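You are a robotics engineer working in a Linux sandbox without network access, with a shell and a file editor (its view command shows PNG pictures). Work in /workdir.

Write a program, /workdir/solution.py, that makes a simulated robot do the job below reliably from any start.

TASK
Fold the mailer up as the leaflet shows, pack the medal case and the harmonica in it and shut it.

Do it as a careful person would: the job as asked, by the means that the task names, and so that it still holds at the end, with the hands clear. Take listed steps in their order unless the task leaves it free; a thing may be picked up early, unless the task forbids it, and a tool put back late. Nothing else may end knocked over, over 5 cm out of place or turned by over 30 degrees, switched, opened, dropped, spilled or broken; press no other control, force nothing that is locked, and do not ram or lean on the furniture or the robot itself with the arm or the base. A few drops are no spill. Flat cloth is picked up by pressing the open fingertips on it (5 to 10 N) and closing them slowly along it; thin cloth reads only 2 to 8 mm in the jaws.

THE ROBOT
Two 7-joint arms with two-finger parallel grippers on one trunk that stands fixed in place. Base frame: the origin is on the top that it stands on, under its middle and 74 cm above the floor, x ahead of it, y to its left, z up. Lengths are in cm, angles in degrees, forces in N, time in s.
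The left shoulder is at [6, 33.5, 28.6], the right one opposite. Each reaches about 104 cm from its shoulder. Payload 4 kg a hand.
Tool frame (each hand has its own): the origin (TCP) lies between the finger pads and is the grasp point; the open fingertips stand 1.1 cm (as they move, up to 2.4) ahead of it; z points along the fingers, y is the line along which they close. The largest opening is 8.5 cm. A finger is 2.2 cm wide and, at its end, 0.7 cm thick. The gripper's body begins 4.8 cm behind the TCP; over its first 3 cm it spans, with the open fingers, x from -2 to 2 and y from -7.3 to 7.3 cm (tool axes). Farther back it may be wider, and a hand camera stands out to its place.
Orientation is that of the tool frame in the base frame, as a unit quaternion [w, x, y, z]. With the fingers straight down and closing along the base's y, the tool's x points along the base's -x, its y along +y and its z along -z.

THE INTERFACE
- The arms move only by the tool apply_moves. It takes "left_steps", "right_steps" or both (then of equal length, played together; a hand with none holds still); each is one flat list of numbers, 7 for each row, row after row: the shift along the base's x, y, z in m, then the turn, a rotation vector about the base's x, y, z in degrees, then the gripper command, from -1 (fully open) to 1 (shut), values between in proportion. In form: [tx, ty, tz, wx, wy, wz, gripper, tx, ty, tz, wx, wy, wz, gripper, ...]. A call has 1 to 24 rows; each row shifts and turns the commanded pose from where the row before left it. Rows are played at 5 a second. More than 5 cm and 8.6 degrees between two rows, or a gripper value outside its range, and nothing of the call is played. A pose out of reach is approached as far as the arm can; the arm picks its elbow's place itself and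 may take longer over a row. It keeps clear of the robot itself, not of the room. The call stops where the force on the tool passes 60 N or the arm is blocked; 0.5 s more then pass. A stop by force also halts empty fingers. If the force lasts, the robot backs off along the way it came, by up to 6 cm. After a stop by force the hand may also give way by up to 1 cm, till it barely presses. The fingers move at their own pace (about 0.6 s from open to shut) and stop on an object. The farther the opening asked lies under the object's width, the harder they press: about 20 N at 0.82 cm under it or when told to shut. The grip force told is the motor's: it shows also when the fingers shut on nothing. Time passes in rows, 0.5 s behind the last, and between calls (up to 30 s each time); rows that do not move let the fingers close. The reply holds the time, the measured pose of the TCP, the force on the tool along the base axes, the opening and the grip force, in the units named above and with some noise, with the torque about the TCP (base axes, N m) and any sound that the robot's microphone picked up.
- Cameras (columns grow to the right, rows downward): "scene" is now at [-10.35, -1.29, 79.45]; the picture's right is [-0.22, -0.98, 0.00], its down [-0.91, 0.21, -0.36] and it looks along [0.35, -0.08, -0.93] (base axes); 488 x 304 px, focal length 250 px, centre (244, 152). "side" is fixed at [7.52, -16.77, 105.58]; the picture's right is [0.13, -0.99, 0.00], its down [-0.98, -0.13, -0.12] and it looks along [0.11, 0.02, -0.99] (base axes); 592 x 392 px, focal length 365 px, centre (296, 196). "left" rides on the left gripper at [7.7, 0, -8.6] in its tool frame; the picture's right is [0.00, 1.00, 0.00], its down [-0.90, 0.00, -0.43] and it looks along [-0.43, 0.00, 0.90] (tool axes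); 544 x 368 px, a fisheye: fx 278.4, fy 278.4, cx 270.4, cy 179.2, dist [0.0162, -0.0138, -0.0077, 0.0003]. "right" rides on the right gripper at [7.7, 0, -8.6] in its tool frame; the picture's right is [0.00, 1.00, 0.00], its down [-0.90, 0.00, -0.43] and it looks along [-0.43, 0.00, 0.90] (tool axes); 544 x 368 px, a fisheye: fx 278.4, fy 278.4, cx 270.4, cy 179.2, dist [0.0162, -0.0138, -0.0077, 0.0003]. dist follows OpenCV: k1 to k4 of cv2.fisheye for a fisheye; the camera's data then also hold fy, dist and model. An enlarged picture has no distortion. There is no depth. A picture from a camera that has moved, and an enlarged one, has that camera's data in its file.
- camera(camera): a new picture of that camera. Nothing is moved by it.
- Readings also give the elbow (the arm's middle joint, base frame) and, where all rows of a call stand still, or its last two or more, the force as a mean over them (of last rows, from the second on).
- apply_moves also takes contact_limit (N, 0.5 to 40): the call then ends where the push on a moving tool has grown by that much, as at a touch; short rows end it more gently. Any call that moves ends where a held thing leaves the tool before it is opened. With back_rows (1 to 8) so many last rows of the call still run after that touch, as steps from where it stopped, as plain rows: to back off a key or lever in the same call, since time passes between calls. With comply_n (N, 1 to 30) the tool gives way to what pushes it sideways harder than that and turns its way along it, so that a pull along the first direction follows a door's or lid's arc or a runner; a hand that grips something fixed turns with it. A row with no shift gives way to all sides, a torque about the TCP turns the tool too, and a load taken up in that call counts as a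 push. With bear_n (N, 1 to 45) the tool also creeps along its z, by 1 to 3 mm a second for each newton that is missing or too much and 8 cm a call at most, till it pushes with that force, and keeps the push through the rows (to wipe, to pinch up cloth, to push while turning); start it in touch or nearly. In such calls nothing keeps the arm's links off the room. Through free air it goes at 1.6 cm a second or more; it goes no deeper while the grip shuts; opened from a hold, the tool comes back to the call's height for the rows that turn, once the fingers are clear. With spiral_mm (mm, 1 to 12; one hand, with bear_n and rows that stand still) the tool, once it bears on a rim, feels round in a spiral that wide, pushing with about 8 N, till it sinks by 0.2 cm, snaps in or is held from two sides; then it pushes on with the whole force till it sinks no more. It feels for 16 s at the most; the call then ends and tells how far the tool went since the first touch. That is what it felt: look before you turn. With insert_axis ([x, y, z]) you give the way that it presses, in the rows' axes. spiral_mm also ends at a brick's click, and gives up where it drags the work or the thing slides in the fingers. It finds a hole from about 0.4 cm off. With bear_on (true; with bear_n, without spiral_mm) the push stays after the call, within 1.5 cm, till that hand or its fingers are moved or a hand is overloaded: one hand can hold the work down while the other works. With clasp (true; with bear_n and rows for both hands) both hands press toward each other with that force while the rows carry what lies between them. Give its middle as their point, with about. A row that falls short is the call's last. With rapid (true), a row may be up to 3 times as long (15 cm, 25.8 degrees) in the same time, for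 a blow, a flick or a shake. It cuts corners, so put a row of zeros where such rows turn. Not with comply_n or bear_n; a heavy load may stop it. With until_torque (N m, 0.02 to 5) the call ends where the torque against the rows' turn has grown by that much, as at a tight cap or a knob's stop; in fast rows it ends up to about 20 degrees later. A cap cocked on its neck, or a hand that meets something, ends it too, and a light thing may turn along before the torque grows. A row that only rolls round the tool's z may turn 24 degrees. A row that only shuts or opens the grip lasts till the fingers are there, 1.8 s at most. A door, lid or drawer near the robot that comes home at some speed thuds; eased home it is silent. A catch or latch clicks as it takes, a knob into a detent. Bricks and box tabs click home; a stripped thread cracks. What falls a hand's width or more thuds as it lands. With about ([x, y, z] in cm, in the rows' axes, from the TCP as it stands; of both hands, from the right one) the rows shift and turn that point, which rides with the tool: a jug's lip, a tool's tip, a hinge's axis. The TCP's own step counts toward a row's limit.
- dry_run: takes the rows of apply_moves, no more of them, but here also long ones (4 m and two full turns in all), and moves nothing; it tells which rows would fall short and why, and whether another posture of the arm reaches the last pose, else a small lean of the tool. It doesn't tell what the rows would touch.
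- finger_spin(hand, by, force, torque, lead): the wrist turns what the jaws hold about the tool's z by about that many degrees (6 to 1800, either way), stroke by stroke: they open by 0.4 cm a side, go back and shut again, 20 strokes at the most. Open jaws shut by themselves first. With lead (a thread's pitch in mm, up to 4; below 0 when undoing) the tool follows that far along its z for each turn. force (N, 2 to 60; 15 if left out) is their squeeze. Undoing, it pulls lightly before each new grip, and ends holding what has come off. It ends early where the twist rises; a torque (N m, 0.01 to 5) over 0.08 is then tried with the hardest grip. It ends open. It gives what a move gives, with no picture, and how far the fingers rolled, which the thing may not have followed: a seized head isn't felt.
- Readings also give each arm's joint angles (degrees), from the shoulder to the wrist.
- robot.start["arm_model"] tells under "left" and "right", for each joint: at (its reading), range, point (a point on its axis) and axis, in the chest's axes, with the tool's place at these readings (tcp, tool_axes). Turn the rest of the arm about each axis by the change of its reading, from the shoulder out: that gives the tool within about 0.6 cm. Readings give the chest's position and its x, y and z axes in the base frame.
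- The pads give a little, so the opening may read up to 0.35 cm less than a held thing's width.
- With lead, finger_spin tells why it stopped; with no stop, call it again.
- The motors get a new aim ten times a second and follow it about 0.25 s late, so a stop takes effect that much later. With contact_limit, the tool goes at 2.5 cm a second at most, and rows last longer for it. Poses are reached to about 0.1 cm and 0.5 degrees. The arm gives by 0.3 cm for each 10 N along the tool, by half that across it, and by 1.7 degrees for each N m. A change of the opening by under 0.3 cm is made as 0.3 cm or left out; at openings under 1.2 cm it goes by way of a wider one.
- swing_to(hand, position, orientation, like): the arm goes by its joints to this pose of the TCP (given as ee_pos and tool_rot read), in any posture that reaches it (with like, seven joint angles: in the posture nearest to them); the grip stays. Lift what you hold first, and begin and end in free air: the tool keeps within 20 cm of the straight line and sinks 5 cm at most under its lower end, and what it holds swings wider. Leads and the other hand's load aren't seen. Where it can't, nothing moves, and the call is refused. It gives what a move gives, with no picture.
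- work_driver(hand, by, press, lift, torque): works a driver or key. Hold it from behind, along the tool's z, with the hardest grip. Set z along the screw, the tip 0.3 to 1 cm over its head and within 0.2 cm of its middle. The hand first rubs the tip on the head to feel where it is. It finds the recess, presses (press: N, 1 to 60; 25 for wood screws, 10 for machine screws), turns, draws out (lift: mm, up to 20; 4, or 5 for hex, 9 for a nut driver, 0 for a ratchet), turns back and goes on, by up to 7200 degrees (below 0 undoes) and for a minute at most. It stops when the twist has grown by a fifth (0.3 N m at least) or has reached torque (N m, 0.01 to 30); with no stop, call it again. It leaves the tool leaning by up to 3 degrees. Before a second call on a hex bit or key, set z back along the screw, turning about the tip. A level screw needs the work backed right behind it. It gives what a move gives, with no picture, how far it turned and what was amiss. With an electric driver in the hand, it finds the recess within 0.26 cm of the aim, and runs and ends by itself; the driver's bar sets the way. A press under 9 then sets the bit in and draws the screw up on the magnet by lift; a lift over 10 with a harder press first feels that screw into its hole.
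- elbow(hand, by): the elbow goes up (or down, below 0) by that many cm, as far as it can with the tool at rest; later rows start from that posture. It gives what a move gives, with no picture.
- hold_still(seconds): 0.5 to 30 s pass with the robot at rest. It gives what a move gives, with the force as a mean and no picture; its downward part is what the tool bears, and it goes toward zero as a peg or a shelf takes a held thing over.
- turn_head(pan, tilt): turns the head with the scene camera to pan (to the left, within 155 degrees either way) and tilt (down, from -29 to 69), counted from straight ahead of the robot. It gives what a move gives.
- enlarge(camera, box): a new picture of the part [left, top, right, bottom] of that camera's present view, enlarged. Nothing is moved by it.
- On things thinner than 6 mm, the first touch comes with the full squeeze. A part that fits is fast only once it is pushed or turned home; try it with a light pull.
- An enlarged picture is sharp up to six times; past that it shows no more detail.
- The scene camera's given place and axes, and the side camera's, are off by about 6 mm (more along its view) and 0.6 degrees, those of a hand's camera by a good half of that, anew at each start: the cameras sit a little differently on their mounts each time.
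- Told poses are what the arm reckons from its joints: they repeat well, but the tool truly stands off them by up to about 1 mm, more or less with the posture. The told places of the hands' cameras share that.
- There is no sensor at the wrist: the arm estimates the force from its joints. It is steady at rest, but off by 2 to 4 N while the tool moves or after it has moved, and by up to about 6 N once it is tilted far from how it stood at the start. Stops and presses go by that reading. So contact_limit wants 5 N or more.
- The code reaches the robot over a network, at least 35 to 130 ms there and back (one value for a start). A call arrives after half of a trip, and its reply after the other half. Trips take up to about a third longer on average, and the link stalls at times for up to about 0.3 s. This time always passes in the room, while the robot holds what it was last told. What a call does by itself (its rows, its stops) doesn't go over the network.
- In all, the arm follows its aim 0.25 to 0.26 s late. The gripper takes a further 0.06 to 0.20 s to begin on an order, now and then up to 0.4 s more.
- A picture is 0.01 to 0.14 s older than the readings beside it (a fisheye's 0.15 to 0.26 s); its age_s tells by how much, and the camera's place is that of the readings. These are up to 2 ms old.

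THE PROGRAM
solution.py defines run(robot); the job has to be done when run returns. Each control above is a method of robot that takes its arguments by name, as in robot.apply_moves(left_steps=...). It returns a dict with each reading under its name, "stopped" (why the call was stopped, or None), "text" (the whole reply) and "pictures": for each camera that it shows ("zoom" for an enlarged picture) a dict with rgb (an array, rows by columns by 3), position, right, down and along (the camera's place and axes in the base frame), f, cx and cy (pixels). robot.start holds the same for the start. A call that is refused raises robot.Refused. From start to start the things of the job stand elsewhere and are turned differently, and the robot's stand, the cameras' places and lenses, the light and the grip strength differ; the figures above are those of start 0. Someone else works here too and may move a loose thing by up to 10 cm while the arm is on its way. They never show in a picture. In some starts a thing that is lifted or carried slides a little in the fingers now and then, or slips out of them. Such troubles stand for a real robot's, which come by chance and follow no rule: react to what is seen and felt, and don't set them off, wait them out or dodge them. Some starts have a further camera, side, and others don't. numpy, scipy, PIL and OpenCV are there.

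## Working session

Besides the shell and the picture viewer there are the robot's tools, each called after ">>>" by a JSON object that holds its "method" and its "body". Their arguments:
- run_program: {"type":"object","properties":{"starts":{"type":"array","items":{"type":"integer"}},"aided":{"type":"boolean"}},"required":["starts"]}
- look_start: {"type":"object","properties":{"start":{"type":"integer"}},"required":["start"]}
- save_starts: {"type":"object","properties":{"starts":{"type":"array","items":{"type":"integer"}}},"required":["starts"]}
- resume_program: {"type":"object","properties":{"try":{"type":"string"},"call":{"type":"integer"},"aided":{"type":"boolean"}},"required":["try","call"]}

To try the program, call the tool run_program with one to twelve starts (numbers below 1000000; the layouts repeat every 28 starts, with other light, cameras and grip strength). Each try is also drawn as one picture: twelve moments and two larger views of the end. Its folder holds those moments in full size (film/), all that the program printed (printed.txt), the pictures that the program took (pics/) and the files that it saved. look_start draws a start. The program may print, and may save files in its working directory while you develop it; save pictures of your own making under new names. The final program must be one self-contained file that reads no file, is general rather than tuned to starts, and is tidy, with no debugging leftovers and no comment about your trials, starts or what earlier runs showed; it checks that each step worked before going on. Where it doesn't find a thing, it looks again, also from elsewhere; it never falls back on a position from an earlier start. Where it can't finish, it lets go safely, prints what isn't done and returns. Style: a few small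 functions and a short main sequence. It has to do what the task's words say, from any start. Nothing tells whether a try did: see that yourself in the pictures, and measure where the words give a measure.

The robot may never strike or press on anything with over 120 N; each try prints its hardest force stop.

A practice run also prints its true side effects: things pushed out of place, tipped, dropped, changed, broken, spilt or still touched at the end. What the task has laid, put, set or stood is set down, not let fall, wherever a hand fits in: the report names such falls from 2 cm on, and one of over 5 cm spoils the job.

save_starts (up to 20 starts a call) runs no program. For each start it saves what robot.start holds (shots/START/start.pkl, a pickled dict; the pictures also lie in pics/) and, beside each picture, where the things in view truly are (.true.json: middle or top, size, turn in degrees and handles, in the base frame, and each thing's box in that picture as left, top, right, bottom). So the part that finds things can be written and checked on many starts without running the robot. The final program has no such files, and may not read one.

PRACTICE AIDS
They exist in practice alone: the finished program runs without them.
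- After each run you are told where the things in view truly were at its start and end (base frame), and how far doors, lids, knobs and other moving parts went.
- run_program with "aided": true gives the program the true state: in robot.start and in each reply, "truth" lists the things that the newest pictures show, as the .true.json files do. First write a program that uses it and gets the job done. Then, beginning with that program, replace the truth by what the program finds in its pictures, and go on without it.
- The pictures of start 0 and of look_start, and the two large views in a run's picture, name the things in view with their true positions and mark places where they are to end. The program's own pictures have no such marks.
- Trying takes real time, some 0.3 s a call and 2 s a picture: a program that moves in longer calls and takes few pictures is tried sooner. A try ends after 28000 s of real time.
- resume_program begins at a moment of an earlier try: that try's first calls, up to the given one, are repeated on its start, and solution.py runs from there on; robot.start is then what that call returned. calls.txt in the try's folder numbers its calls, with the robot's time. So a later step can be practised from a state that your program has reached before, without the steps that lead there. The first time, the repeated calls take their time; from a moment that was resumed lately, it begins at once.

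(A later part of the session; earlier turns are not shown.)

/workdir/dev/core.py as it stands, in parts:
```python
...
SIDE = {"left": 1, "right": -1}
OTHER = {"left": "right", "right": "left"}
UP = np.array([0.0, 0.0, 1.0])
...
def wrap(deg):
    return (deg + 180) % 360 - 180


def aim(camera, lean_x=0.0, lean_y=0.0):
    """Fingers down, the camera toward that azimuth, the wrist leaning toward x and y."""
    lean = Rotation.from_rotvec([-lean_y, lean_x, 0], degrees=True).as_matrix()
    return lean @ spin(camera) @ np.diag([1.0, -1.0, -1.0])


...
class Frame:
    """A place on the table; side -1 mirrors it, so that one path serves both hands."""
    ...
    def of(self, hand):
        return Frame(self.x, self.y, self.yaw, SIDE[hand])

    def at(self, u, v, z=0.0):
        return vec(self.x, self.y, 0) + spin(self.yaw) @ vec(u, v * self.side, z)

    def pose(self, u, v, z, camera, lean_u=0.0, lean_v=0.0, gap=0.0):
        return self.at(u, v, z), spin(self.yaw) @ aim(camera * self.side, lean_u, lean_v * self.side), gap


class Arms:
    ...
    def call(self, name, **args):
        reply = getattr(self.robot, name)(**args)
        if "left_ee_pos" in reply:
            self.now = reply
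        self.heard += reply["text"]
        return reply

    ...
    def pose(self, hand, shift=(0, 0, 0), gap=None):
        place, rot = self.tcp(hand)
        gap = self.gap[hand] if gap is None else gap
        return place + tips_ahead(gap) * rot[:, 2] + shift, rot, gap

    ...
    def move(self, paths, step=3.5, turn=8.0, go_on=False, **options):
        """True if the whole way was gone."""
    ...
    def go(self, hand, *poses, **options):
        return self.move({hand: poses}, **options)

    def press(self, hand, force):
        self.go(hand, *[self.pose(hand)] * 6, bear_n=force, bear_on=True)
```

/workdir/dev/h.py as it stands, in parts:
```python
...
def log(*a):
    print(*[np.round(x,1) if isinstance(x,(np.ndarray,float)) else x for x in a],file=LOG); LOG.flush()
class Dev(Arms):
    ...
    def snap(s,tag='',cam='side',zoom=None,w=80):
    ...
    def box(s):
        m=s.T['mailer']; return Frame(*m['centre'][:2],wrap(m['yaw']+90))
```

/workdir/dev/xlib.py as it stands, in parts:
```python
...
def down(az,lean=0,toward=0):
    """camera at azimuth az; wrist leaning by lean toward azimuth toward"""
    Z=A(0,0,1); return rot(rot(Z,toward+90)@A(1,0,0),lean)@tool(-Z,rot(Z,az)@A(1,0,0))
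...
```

>>> {"method": "run_program", "body": {"starts": [19], "aided": true}}

```text
start 19: the program ran to its end; ended at 156 s after 67 calls; force stops 0; side effects: none; picture: runs/017_start19/film.png
truly, at the start (base frame, cm): mailer middle [20.2, -0.4, 0.2], turned 63.0 degrees; medal case middle [16.4, -39.7, 1.0], turned -122.0 degrees; mailer inside top [19.9, -0.2, 0.3], turned 63.0 degrees; harmonica middle [28.0, 41.8, 1.0], turned 156.0 degrees; mailer right front ear middle [33.2, 5.8, 0.2], turned to -0.0 degrees (shut 90.0, open 0.0); mailer right inner wall middle [29.1, 16.8, 0.2], turned to 0.0 degrees (shut 90.0, open 0.0); mailer right wall top middle [27.5, 13.8, 0.2], turned to 0.0 degrees (shut 90.0, open 0.0); mailer right outer wall middle [25.9, 10.7, 0.2], turned to -0.0 degrees (shut 90.0, open 0.0); mailer front wall middle [28.0, -4.4, 0.2], turned to 0.0 degrees (shut 90.0, open 0.0); mailer right back ear middle [17.8, 13.8, 0.2], turned to 0.0 degrees (shut 90.0, open 0.0); fan vane middle [-1.5, -78.7, 3.0], turned -90.0 degrees; fan vane middle [-1.5, -66.3, 3.0], turned 90.0 degrees; mailer back wall middle [12.4, 3.6, 0.2], turned to -0.0 degrees (shut 90.0, open 0.0); mailer right lid wing middle [9.5, 16.9, 0.2], turned to 0.0 degrees (shut 90.0, open 0.0)
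truly, at the end (base frame, cm): mailer middle [15.8, 4.2, 0.2], turned 17.0 degrees; medal case middle [16.4, -39.7, 1.0], turned -122.0 degrees; mailer inside top [15.7, 4.6, 0.3], turned 17.0 degrees; harmonica middle [28.0, 41.8, 1.0], turned 156.0 degrees; mailer right lid wing middle [20.9, 24.0, 0.2], turned to 0.2 degrees (shut 90.0, open 0.0); mailer tuck flap middle [8.5, 28.8, 0.2], turned to 0.0 degrees (shut 90.0, open 0.0); mailer lid middle [10.9, 20.9, 0.2], turned to -0.0 degrees (shut 90.0, open 0.0); mailer right back ear middle [24.4, 15.8, 0.2], turned to 0.0 degrees (shut 90.0, open 0.0)
truly, parts that move: mailer right front ear turns from 90 (shut) to 0 (open) degrees: -0 at the start, -0 to -0 on the way, 0 at the end; mailer right inner wall turns from 90 (shut) to 0 (open) degrees: 0 at the start, 0 to 0 on the way, -0 at the end; mailer right wall top turns from 90 (shut) to 0 (open) degrees: 0 at the start, 0 to 0.3 on the way, 0.3 at the end; mailer right outer wall turns from 90 (shut) to 0 (open) degrees: -0 at the start, -0 to 0.1 on the way, 0 at the end; mailer front wall turns from 90 (shut) to 0 (open) degrees: 0 at the start, 0 to 0.2 on the way, 0.2 at the end; mailer right back ear turns from 90 (shut) to 0 (open) degrees: 0 at the start, 0 to 0 on the way, 0 at the end; mailer back wall turns from 90 (shut) to 0 (open) degrees: -0 at the start, -0 to -0 on the way, 0 at the end; mailer right lid wing turns from 90 (shut) to 0 (open) degrees: 0 at the start, 0 to 0.2 on the way, 0.2 at the end
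```

```bash
cd /workdir; dev/lg; dev/mont -w 400 -c 3
```

```text
[-39.8, -9.0, -7.1, 115.9, -1.1, 73.2, 93.1] [0.51, 29.1, 70.11]
[-39.0, -9.1, -6.4, 115.9, -1.0, 73.1, 92.9] [0.4, -29.21, 70.11]
#4 SNAP home ([20.2, -0.4, 0.2], 153.0, 0) 
push right (6.3, -16, -1, 0) -14.0 from [20.5 17.4  0. ] to [28.  12.8  0. ] expect 22.3 -3.4 139.0
#10 SNAP pushed ([22.4, -3.8, 0.2], 137.0, 0) 
push left (-6.3, 16, 1, 0) -14.0 from [ 17.2 -20.8   0. ] to [  9.2 -16.    0. ] expect 19.2 -2.1 123.0
#14 t=42 l[14.8, -19.2, 0.1] F[1, 0, 0] g0.0 j4,6,7=[88, 52, 42] stopped in row 5 (left hand): the arm was blocked (hand on something outside); the commanded pose is now the measured on
#17 SNAP pushed ([21.3, -2.9, 0.2], 132.0, 0) 
push left (-6.3, 16, 1, 0) -7.0 from [ 14.6 -19.4   0. ] to [ 10.2 -16.3   0. ] expect 19.7 -2.0 125.0
#21 t=58 l[13.0, -17.9, 0.0] F[0, 0, 1] g0.0 j4,6,7=[91, 49, 39] stopped in row 5 (left hand): the arm was blocked (arm near the robot's body); the commanded pose is now the measured on
#23 SNAP pushed ([20.9, -2.1, 0.2], 130.0, 0) 
push left (-6.3, 16, 1, 0) -7.0 from [ 13.7 -18.4   0. ] to [  9.3 -15.1   0. ] expect 19.3 -1.1 123.0
#29 SNAP pushed ([19.7, -0.5, 0.2], 122.0, 0) 
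push left (-12.9, 10, 1, 0) -7.0 from [ 18.9 -18.    0. ] to [ 14.2 -14.3   0. ] expect 17.8 1.6 115.0
#35 SNAP pushed ([18.0, 1.9, 0.2], 115.0, 0) 
push left (-12.9, 10, 1, 0) -7.0 from [ 15.  -15.4   0. ] to [ 10.8 -11.2   0. ] expect 16.4 4.2 108.0
#40 SNAP pushed ([17.1, 2.9, 0.2], 112.0, 0) 
push left (-12.9, 10, 1, 0) -7.0 from [ 13.2 -14.2   0. ] to [ 9.3 -9.8  0. ] expect 15.6 5.3 105.0
#45 SNAP pushed ([15.8, 4.5, 0.2], 108.0, 0) 
#50 SNAP drag 8.5 8 (3, 4) ([17.5, 7.3, 0.2], 108.0, 0) 
#55 SNAP drag 8.5 5 (0, -5) ([17.5, 4.8, 0.2], 108.0, 0) 
#60 SNAP drag 4 8 (0, 5) ([17.5, 7.2, 0.2], 108.0, 0) 
#65 SNAP drag 8.5 11 (-3, -4) ([15.8, 4.2, 0.2], 107.0, 0) 
#67 SNAP end ([15.8, 4.2, 0.2], 107.0, 0) 
/workdir/runs/017_start19 13
```

View /workdir/v/a.png

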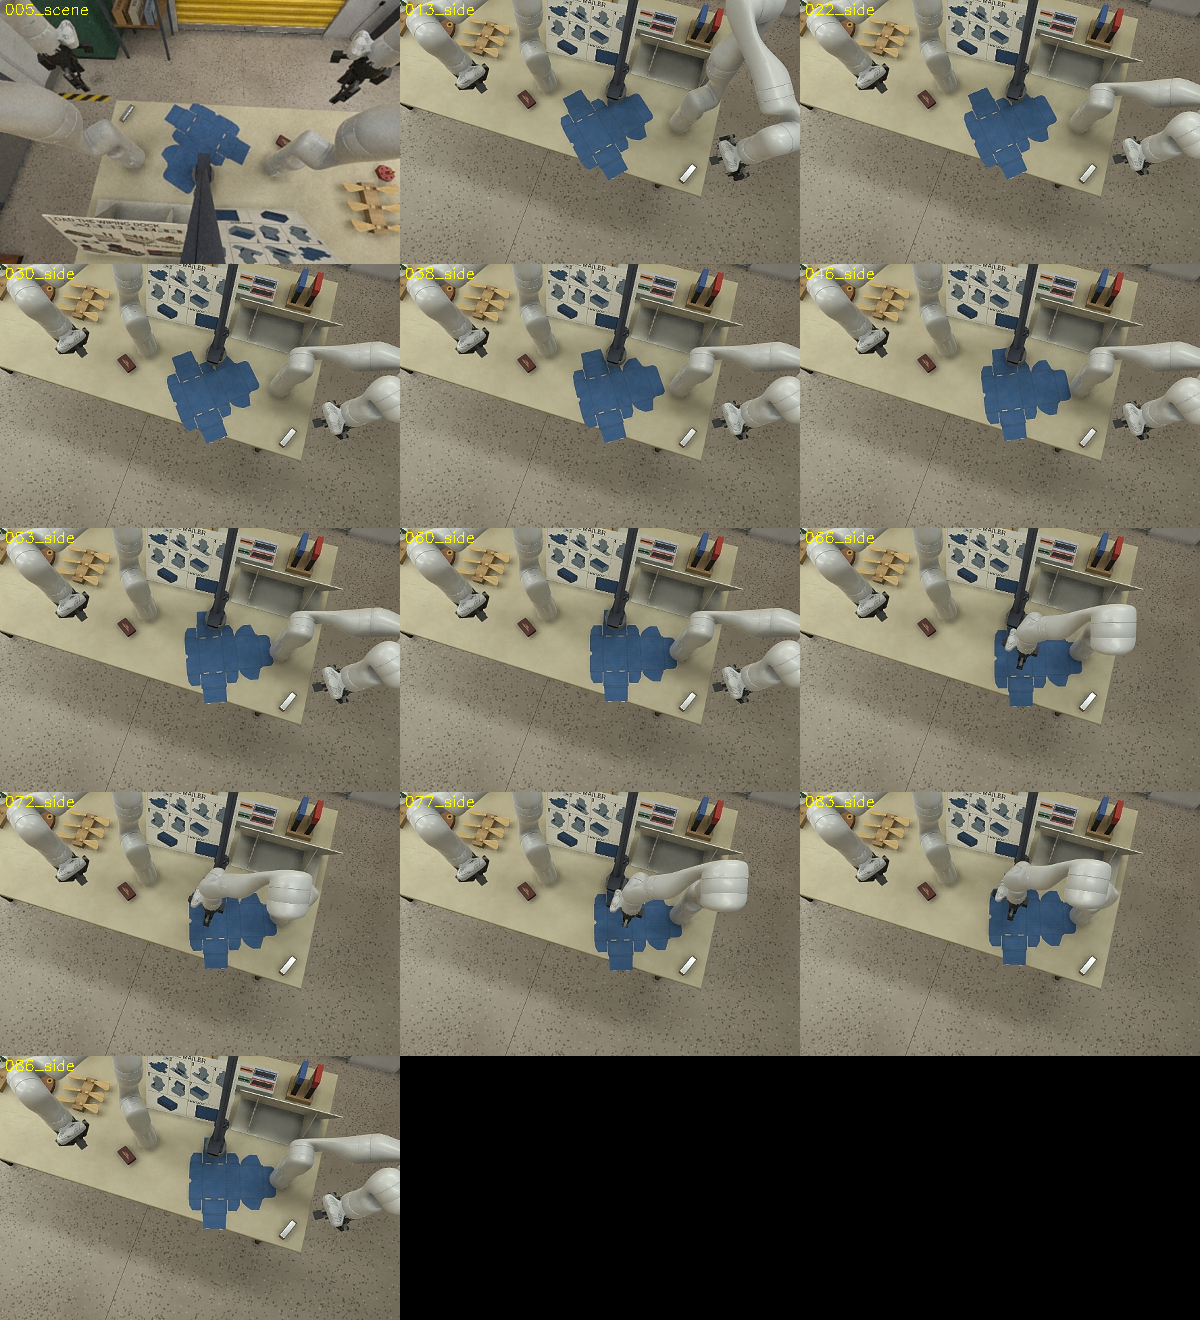

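```bash
cd /workdir
cat >> dev/core.py <<'E'

    def camera_azimuth(self, hand, rot):
        """Counted from the middle of the wrist's range, so that no roll passes the joint's end."""
        return wrap(np.degrees(np.arctan2(rot[1, 0] + rot[0, 1], rot[0, 0] - rot[1, 1])) + 65 * SIDE[hand])

    def over(self, hand, pose, height):
        """The way to a pose: up to that height, across, and down."""
        here = self.pose(hand)
        lifted = [(np.append(p[0][:2], max(height, p[0][2])), p[1], p[2]) for p in (here, pose)]
        a, b = (self.camera_azimuth(hand, p[1]) for p in lifted)
        middle = (lifted[0][0] + lifted[1][0]) / 2, aim((a + b) / 2 - 65 * SIDE[hand]), pose[2]
        return [lifted[0], middle, lifted[1], pose]

    def reach(self, hand, pose, height):
        return self.go(hand, *self.over(hand, pose, height), step=4.8, turn=8.5)

    def rest(self, hand, height=27):
        self.go(hand, self.pose(hand, 1.5 * UP))
        home = Frame(0, 0, 0).of(hand).pose(26, 42, 30, -60, gap=self.gap[hand])
        self.reach(hand, home, height)

    def hold(self, hand, pose, height, force=28):
        self.reach(hand, (pose[0] + 0.5 * UP, *pose[1:]), height)
        self.press(hand, force)
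E
cat > dev/steps.py <<'E'


HALF_U, HALF_V, WALL, CARD = 5.65, 9.33, 6.27, 0.3
LID, TUCK = 10.96, 5.66


def own_side(box, hand):
    """The box's frame with v toward the side of the table that this hand comes from."""
    return Frame(box.x, box.y, box.yaw, SIDE[hand] * (1 if abs(box.yaw) < 90 else -1))


def polar(r, deg):
    return r * np.cos(np.radians(deg)), r * np.sin(np.radians(deg))


def handle_pose(box, gap=0.0, z=2.9):
    return box.pose(-HALF_U, 6.5, z, -90, gap=gap)


def lift_front_wall(arms, box, hand):
    """Raise the flat front wall with one pad and end pinching it."""
    f = own_side(box, hand)
    arms.hold(OTHER[hand], f.pose(2, -3.8, CARD, 0, gap=7), 12)

    def edge(deg, bite):
        out, up = polar(WALL, deg)
        lag, gap = np.interp(deg, (15, 90), (0.1, 1.7)), np.interp(deg, (45, 90), (4, 2))
        return f.pose(-HALF_U - out - 0.15 * deg / 90 + bite + gap / 2, 6.5, up - lag, -90, gap=gap)

    arms.reach(hand, edge(0, -0.8), 10)
    arms.go(hand, edge(0, 0.55), *[edge(a, np.interp(a, (25, 70), (0.55, 0.1))) for a in range(5, 91, 5)], step=0.6, go_on=True)
    low = f.pose(-HALF_U + 0.85, 6.5, 2.9, -90, gap=2)
    arms.go(hand, low, handle_pose(f, 0.3), handle_pose(f), handle_pose(f), handle_pose(f), step=0.3, go_on=True)
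    return f


def carry(arms, hand, frames):
    return arms.go(hand, *[handle_pose(f) for f in frames], step=1.5, turn=5, go_on=True)


def turn_frames(f, hand, x_end, yaw_end):
    start = f.at(-HALF_U, 0)
    total = (SIDE[hand] * (yaw_end - f.yaw)) % 360
    frames = []
    for done in np.linspace(0, total, 30):
        yaw = f.yaw + SIDE[hand] * done
        side_on = total - 90 + abs(yaw_end)
        x = np.interp(done, (0, side_on, total), (start[0], 22, x_end - HALF_U))
        y = np.interp(done, (0, side_on), (start[1], 0))
        du, dv = polar(HALF_U, yaw)
        frames.append(Frame(x + du, y + dv, wrap(yaw), f.side))
    return frames


LID_PATH = ((0, 22.45, 0, 0.1), (25, 22.45, 0, 0.1), (35, 22.45, 8, 0.4), (57, 22.3, 30, 1.5), (62, 17.5, 32, 0), (67, 13.6, 34, 0),
            (75, 11.7, 26, 0), (95, 9.6, 10, 0), (118, 8.2, 0, 0), (143, 7.2, 0, 0))


def lid_pose(f, v, deg, back=0.0, drop=0.0):
    r, lean, lag = (np.interp(deg, [p[0] for p in LID_PATH], [p[i] for p in LID_PATH]) for i in (1, 2, 3))
    out, up = polar(r + back, deg)
    tip, rot, gap = f.pose(HALF_U + out, v, up - drop, 0, lean)
    return tip + 1.1 * rot[:, 0] + lag * rot[:, 2], rot, gap
E
cat > dev/e11.py <<'E'
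def start(s):
    s.move({h:[s.pose(h,(0,0,5))] for h in SIDE})
    for h in SIDE:
        p,R,g=Frame(0,0,0).of(h).pose(26,42,30,-60); q=Rotation.from_matrix(R).as_quat()
        s.call('swing_to',hand=h,position=p.tolist(),orientation=[q[3],q[0],q[1],q[2]],like=[-30,-5,0,116,0,70,90])
def run(robot):
    s=Dev(robot); start(s); s.snap('home')
    b=s.box(); f=lift_front_wall(s,b,'right'); s.snap('pinched',zoom=b.at(0,0),w=110)
    sent=s.sent; s.rest('left',15); 
    fr=turn_frames(f,'right',20,15); log([(round(x.x),round(x.y),round(x.yaw)) for x in fr[::6]],fr[-1].x,fr[-1].y)
    carry(s,'right',fr[:15]); s.snap('half'); carry(s,'right',fr[15:]); s.snap('turned'); log(s.T['mailer tuck flap'])
    f=fr[-1].of('left'); v=3
    s.reach('left',lid_pose(f,v,0,1.5,1.5),12); s.snap('ready')
    s.go('left',lid_pose(f,v,0,0,1.5),*[lid_pose(f,v,a,0,1.5*max(0,1-a/30)) for a in range(3,58,3)],step=1.5,go_on=True); s.snap('57')
    for a0,a1 in ((57,67),(67,80),(80,95)):
        s.go('left',*[lid_pose(f,v,a) for a in np.linspace(a0,a1,6)[1:]],step=1.5,go_on=True); s.snap(f'{a1}')
    s.go('left',*[lid_pose(f,v,a) for a in np.linspace(95,30,14)[1:]],lid_pose(f,v,30,4),step=2,go_on=True); s.snap('released')
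    s.rest('left'); s.go('right',s.pose('right',gap=5),s.pose('right',gap=5),s.pose('right',(0,0,8),gap=5)); s.rest('right'); s.snap('free')
E
dev/mk steps e11
```

```text
(no output)
```

>>> {"method": "run_program", "body": {"starts": [19], "aided": true}}

```text
start 19: the program ran to its end; ended at 78 s after 34 calls; force stops 0; side effects: none; picture: runs/018_start19/film.png
truly, at the start (base frame, cm): mailer middle [20.2, -0.4, 0.2], turned 63.0 degrees; medal case middle [16.4, -39.7, 1.0], turned -122.0 degrees; mailer inside top [19.9, -0.2, 0.3], turned 63.0 degrees; harmonica middle [28.0, 41.8, 1.0], turned 156.0 degrees; mailer right front ear middle [33.2, 5.8, 0.2], turned to -0.0 degrees (shut 90.0, open 0.0); mailer right inner wall middle [29.1, 16.8, 0.2], turned to 0.0 degrees (shut 90.0, open 0.0); mailer right wall top middle [27.5, 13.8, 0.2], turned to 0.0 degrees (shut 90.0, open 0.0); mailer right outer wall middle [25.9, 10.7, 0.2], turned to -0.0 degrees (shut 90.0, open 0.0); mailer front wall middle [28.0, -4.4, 0.2], turned to 0.0 degrees (shut 90.0, open 0.0); mailer right back ear middle [17.8, 13.8, 0.2], turned to 0.0 degrees (shut 90.0, open 0.0); fan vane middle [-1.5, -78.7, 3.0], turned -90.0 degrees; fan vane middle [-1.5, -66.3, 3.0], turned 90.0 degrees; mailer back wall middle [12.4, 3.6, 0.2], turned to -0.0 degrees (shut 90.0, open 0.0); mailer right lid wing middle [9.5, 16.9, 0.2], turned to 0.0 degrees (shut 90.0, open 0.0)
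truly, at the end (base frame, cm): mailer middle [20.2, -0.4, 0.2], turned 63.0 degrees; medal case middle [16.4, -39.7, 1.0], turned -122.0 degrees; mailer inside top [19.9, -0.2, 0.3], turned 63.0 degrees; harmonica middle [28.0, 41.8, 1.0], turned 156.0 degrees; mailer right inner wall middle [29.1, 16.8, 0.2], turned to -0.0 degrees (shut 90.0, open 0.0); mailer left front ear middle [22.7, -14.6, 0.2], turned to 0.0 degrees (shut 90.0, open 0.0); mailer left inner wall middle [11.4, -17.7, 0.2], turned to -0.0 degrees (shut 90.0, open 0.0); mailer right wall top middle [27.5, 13.8, 0.2], turned to -0.0 degrees (shut 90.0, open 0.0); mailer right back ear middle [17.8, 13.8, 0.2], turned to 0.0 degrees (shut 90.0, open 0.0); mailer right lid wing middle [9.5, 16.9, 0.2], turned to 0.0 degrees (shut 90.0, open 0.0); mailer left wall top middle [12.9, -14.7, 0.2], turned to -0.0 degrees (shut 90.0, open 0.0); mailer right outer wall middle [25.9, 10.7, 0.2], turned to 0.0 degrees (shut 90.0, open 0.0)
truly, parts that move: mailer right front ear turns from 90 (shut) to 0 (open) degrees: -0 at the start, -0 to -0 on the way, 0 at the end; mailer right inner wall turns from 90 (shut) to 0 (open) degrees: 0 at the start, 0 to 0 on the way, -0 at the end; mailer right wall top turns from 90 (shut) to 0 (open) degrees: 0 at the start, 0 to 0 on the way, -0 at the end; mailer right outer wall turns from 90 (shut) to 0 (open) degrees: -0 at the start, -0 to -0 on the way, 0 at the end; mailer front wall turns from 90 (shut) to 0 (open) degrees: 0 at the start, 0 to 0 on the way, 0 at the end; mailer right back ear turns from 90 (shut) to 0 (open) degrees: 0 at the start, 0 to 0 on the way, 0 at the end; mailer back wall turns from 90 (shut) to 0 (open) degrees: -0 at the start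, -0 to -0 on the way, 0 at the end; mailer right lid wing turns from 90 (shut) to 0 (open) degrees: 0 at the start, 0 to 0 on the way, 0 at the end
```

```bash
cd /workdir; dev/lg; dev/mont -w 400 -c 3
```

```text
#1 t=1 l[43.5, 14.9, 33.4] F[2, 0, 1] g8.5 j4,6,7=[82, 84, 144] r[29.4, -73.9, 34.0] F[0, 1, 0] g8.5 j4,6,7=[72, 88, -113]
#2 t=5 l[26.0, 42.0, 28.9] F[2, 2, 0] g8.5 j4,6,7=[118, 74, 85]
#3 t=15 r[26.0, -42.0, 28.9] F[1, 0, 2] g8.5 j4,6,7=[118, 74, 85]
#4 SNAP home ([20.2, -0.4, 0.2], 153.0, 0) 
#5 t=20 l[20.0, 3.8, 0.8] F[2, 0, 1] g7.0 j4,6,7=[129, 23, 101]
#6 t=22 l[20.0, 3.8, 0.2] F[0, 2, 27] g7.2 j4,6,7=[129, 21, 100]
#7 t=25 r[26.6, -10.9, 0.2] F[-2, 0, 13] g4.1 j4,6,7=[133, 16, -13]
#8 t=31 r[21.4, -8.3, 4.6] F[-2, 0, 2] g2.0 j4,6,7=[133, 24, -17]
#9 t=34 r[22.2, -8.8, 3.0] F[0, 1, 0] g0.0 j4,6,7=[134, 21, -18]
#10 SNAP pinched ([20.2, -0.4, 0.2], 153.0, 0) 
#11 t=35 l[20.1, 3.8, 0.7] F[0, -1, 1] g6.9 j4,6,7=[129, 22, 100] stopped in row 1 (left hand): the held thing left the tool; the commanded pose is now the measured one
#12 t=40 l[26.0, 42.1, 29.9] F[1, 1, 2] g6.9 j4,6,7=[115, 77, 86]
[(20, 0, 153), (21, 3, 124), (22, 5, 96), (22, 5, 67), (21, 4, 39)] 19.8 1.5
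#13 t=44 r[15.2, 0.5, 2.9] F[1, 0, 1] g0.0 j4,6,7=[124, 25, -76]
#14 SNAP half ([20.2, -0.4, 0.2], 153.0, 0) 
#15 t=47 r[12.7, 6.3, 2.9] F[-1, 2, 2] g0.0 j4,6,7=[115, 34, -132]
#16 SNAP turned ([20.2, -0.4, 0.2], 153.0, 0) 
{'name': 'mailer tuck flap', 'centre': [-2.6, 11.3, 0.2], 'handles': [[-4.4, 12.2, 0.2]], 'moves': 'turns', 'axis': [0.46, 0.89, 0.0], 'pivot': [-0.1, 10.0, 0.2], 'now': -0.0, 'shut_open': [90.0, 0.0]}
#17 t=51 l[48.7, 12.3, -1.6] F[1, 2, 2] g0.0 j4,6,7=[100, 34, -49]
#18 SNAP ready ([20.2, -0.4, 0.2], 153.0, 0) 
#19 t=56 l[36.4, 9.0, 16.9] F[4, 0, 0] g0.0 j4,6,7=[88, 80, -40]
#20 SNAP 57 ([20.2, -0.4, 0.2], 153.0, 0) 
#21 t=58 l[30.5, 7.4, 11.9] F[3, 2, 1] g0.0 j4,6,7=[98, 69, -40]
#22 SNAP 67 ([20.2, -0.4, 0.2], 153.0, 0) 
#23 t=60 l[27.3, 6.7, 10.6] F[2, 1, 3] g0.0 j4,6,7=[110, 55, -47]
#24 SNAP 80 ([20.2, -0.4, 0.2], 153.0, 0) 
#25 t=62 l[24.8, 5.8, 9.4] F[2, 0, 2] g0.0 j4,6,7=[119, 42, -62]
#26 SNAP 95 ([20.2, -0.4, 0.2], 153.0, 0) 
#27 t=66 l[47.7, 12.0, 13.0] F[2, -1, 2] g0.0 j4,6,7=[92, 58, -44]
#28 SNAP released ([20.2, -0.4, 0.2], 153.0, 0) 
#29 t=67 l[47.7, 12.0, 14.5] F[2, 2, 0] g0.0 j4,6,7=[91, 61, -44]
#30 t=70 l[25.9, 42.0, 30.0] F[2, -1, 1] g0.0 j4,6,7=[115, 79, 73]
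#31 t=72 r[12.7, 6.3, 11.3] F[-1, 0, 0] g5.0 j4,6,7=[111, 46, -138]
#32 t=73 r[12.7, 6.3, 12.7] F[0, 1, 2] g5.0 j4,6,7=[110, 49, -139]
#33 t=78 r[25.9, -42.1, 30.0] F[-2, 1, 1] g5.0 j4,6,7=[115, 117, -11]
#34 SNAP free ([20.2, -0.4, 0.2], 153.0, 0) 
/workdir/runs/018_start19 11
```

View /workdir/v/a.png

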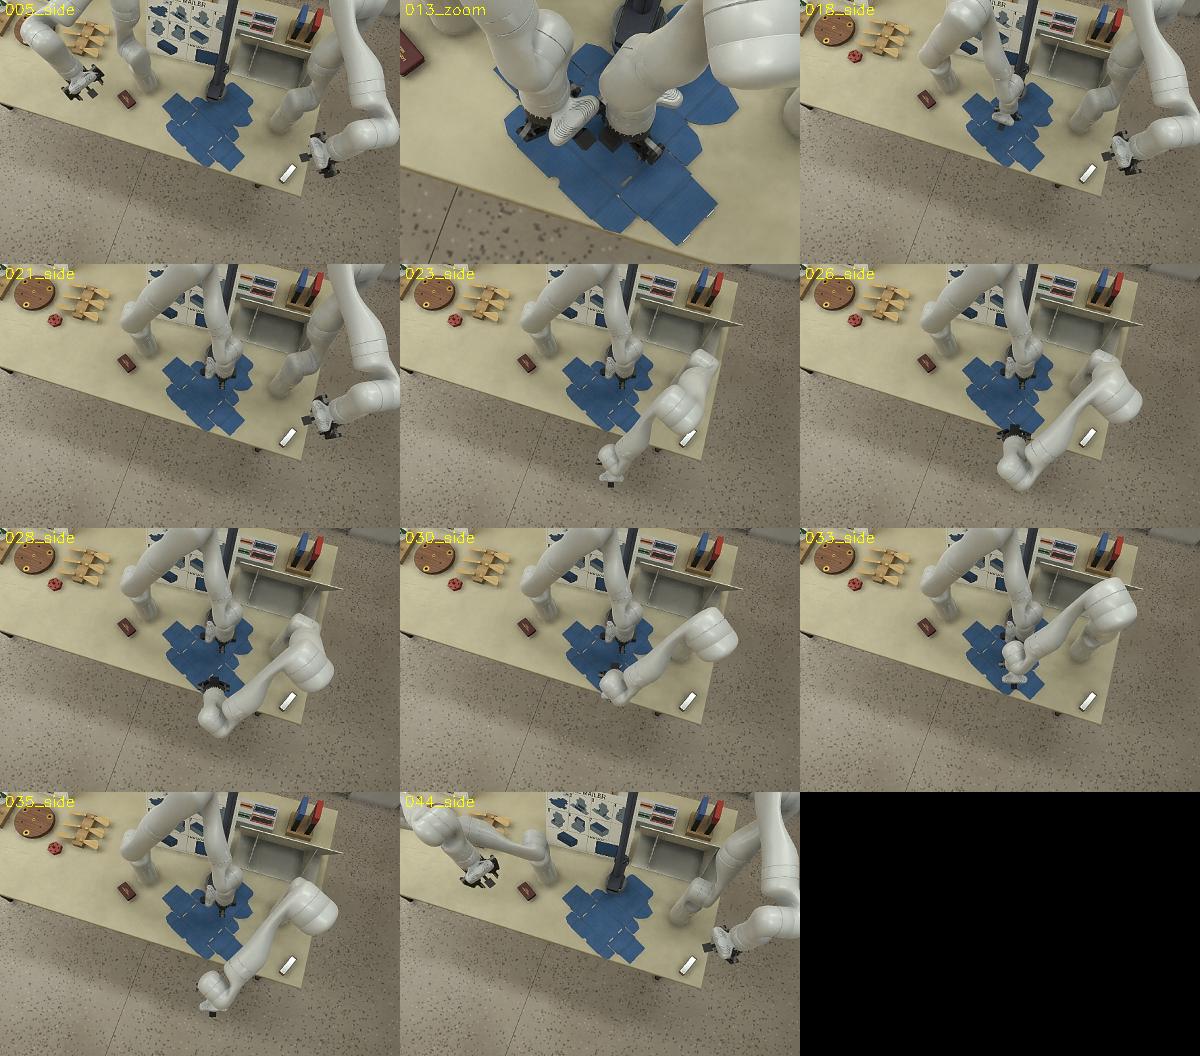

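```bash
cd /workdir; ls; ls dev; cat dev/core.py
```

```text
dev
pics
runs
shots
solution.py
start0
v
core.py
e1.py
e10.py
e11.py
e2.py
e3.py
e4.py
e5.py
e6.py
e7.py
e8.py
e9.py
h.py
lg
mk
mont
ortho.py
steps.py
xlib.py
import numpy as np
from scipy.spatial.transform import Rotation

SIDE = {"left": 1, "right": -1}
OTHER = {"left": "right", "right": "left"}
UP = np.array([0.0, 0.0, 1.0])
OPEN = 8.5


class Trouble(Exception):
    pass


def vec(*a):
    return np.array(a, float)


def spin(deg):
    return Rotation.from_euler("z", deg, degrees=True).as_matrix()


def wrap(deg):
    return (deg + 180) % 360 - 180


def aim(camera, lean_x=0.0, lean_y=0.0):
    """Fingers down, the camera toward that azimuth, the wrist leaning toward x and y."""
    lean = Rotation.from_rotvec([-lean_y, lean_x, 0], degrees=True).as_matrix()
    return lean @ spin(camera) @ np.diag([1.0, -1.0, -1.0])


def tips_ahead(gap):
    return 2.4 - 5.715 * (1 - np.sqrt(1 - ((max(gap, 0) / 2 - 0.62) / 5.715) ** 2))


def shoulder(hand):
    return vec(6, 33.5 * SIDE[hand], 28.6)


def stretch(hand, tip, rot):
    return np.linalg.norm(tip - 33.0 * rot[:, 2] - shoulder(hand))


class Frame:
    """A place on the table; side -1 mirrors it, so that one path serves both hands."""

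    def __init__(self, x, y, yaw, side=1):
        self.x, self.y, self.yaw, self.side = x, y, yaw, side

    def of(self, hand):
        return Frame(self.x, self.y, self.yaw, SIDE[hand])

    def at(self, u, v, z=0.0):
        return vec(self.x, self.y, 0) + spin(self.yaw) @ vec(u, v * self.side, z)

    def pose(self, u, v, z, camera, lean_u=0.0, lean_v=0.0, gap=0.0):
        return self.at(u, v, z), spin(self.yaw) @ aim(camera * self.side, lean_u, lean_v * self.side), gap


class Arms:
    """Moves the hands along lists of poses: (middle of the fingertips, orientation, opening)."""

    def __init__(self, robot):
        self.robot, self.now = robot, robot.start
        self.gap = {h: robot.start[h + "_finger_gap"] for h in SIDE}
        self.sent = {}
        self.heard = ""

    def call(self, name, **args):
        reply = getattr(self.robot, name)(**args)
        if "left_ee_pos" in reply:
            self.now = reply
        self.heard += reply["text"]
        return reply

    def tcp(self, hand):
        w, x, y, z = self.now[hand + "_tool_rot"]
        return vec(*self.now[hand + "_ee_pos"]), Rotation.from_quat([x, y, z, w]).as_matrix()

    def pose(self, hand, shift=(0, 0, 0), gap=None):
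        place, rot = self.tcp(hand)
        gap = self.gap[hand] if gap is None else gap
        return place + tips_ahead(gap) * rot[:, 2] + shift, rot, gap

    def rows(self, paths, step, turn, go_on):
        last = {h: self.sent[h] if go_on and h in self.sent else self.tcp(h) for h in paths}
        gaps, rows = dict(self.gap), {h: [] for h in paths}
        for poses in zip(*paths.values()):
            legs = {}
            for hand, (tip, rot, gap) in zip(paths, poses):
                place = tip - tips_ahead(gap) * rot[:, 2]
                legs[hand] = (place - last[hand][0], Rotation.from_matrix(rot @ last[hand][1].T).as_rotvec(degrees=True), gap)
                last[hand] = place, rot
            n = int(max(max(np.linalg.norm(d) / step, np.linalg.norm(w) / turn) for d, w, _ in legs.values())) + 1
            for hand, (d, w, gap) in legs.items():
                grips = np.clip(1 - 2 * np.linspace(gaps[hand], gap, n + 1)[1:] / OPEN, -1, 1)
                rows[hand] += [[*d / n / 100, *w / n, g] for g in grips]
                gaps[hand] = gap
        return rows, last

    def move(self, paths, step=3.5, turn=8.0, go_on=False, **options):
        """True if the whole way was gone."""
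        rows, last = self.rows(paths, step, turn, go_on)
        self.sent = {}
        for first in range(0, len(next(iter(rows.values()))), 24):
            part = {h: r[first:first + 24] for h, r in rows.items()}
            reply = self.call("apply_moves", **{h + "_steps": np.ravel(r).tolist() for h, r in part.items()}, **options)
            self.gap.update({h: OPEN * (1 - r[-1][6]) / 2 for h, r in part.items()})
            if reply["stopped"] or "out of reach" in reply["text"]:
                return False
        if "bear_n" not in options:
            self.sent = last
        return True

    def go(self, hand, *poses, **options):
        return self.move({hand: poses}, **options)

    def press(self, hand, force):
        self.go(hand, *[self.pose(hand)] * 6, bear_n=force, bear_on=True)

    def camera_azimuth(self, hand, rot):
        """Counted from the middle of the wrist's range, so that no roll passes the joint's end."""
        return wrap(np.degrees(np.arctan2(rot[1, 0] + rot[0, 1], rot[0, 0] - rot[1, 1])) + 65 * SIDE[hand])

    def over(self, hand, pose, height):
        """The way to a pose: up to that height, across, and down."""
        here = self.pose(hand)
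        lifted = [(np.append(p[0][:2], max(height, p[0][2])), p[1], p[2]) for p in (here, pose)]
        a, b = (self.camera_azimuth(hand, p[1]) for p in lifted)
        middle = (lifted[0][0] + lifted[1][0]) / 2, aim((a + b) / 2 - 65 * SIDE[hand]), pose[2]
        return [lifted[0], middle, lifted[1], pose]

    def reach(self, hand, pose, height):
        return self.go(hand, *self.over(hand, pose, height), step=4.8, turn=8.5)

    def rest(self, hand, height=27):
        self.go(hand, self.pose(hand, 1.5 * UP))
        home = Frame(0, 0, 0).of(hand).pose(26, 42, 30, -60, gap=self.gap[hand])
        self.reach(hand, home, height)

    def hold(self, hand, pose, height, force=28):
        self.reach(hand, (pose[0] + 0.5 * UP, *pose[1:]), height)
        self.press(hand, force)
```

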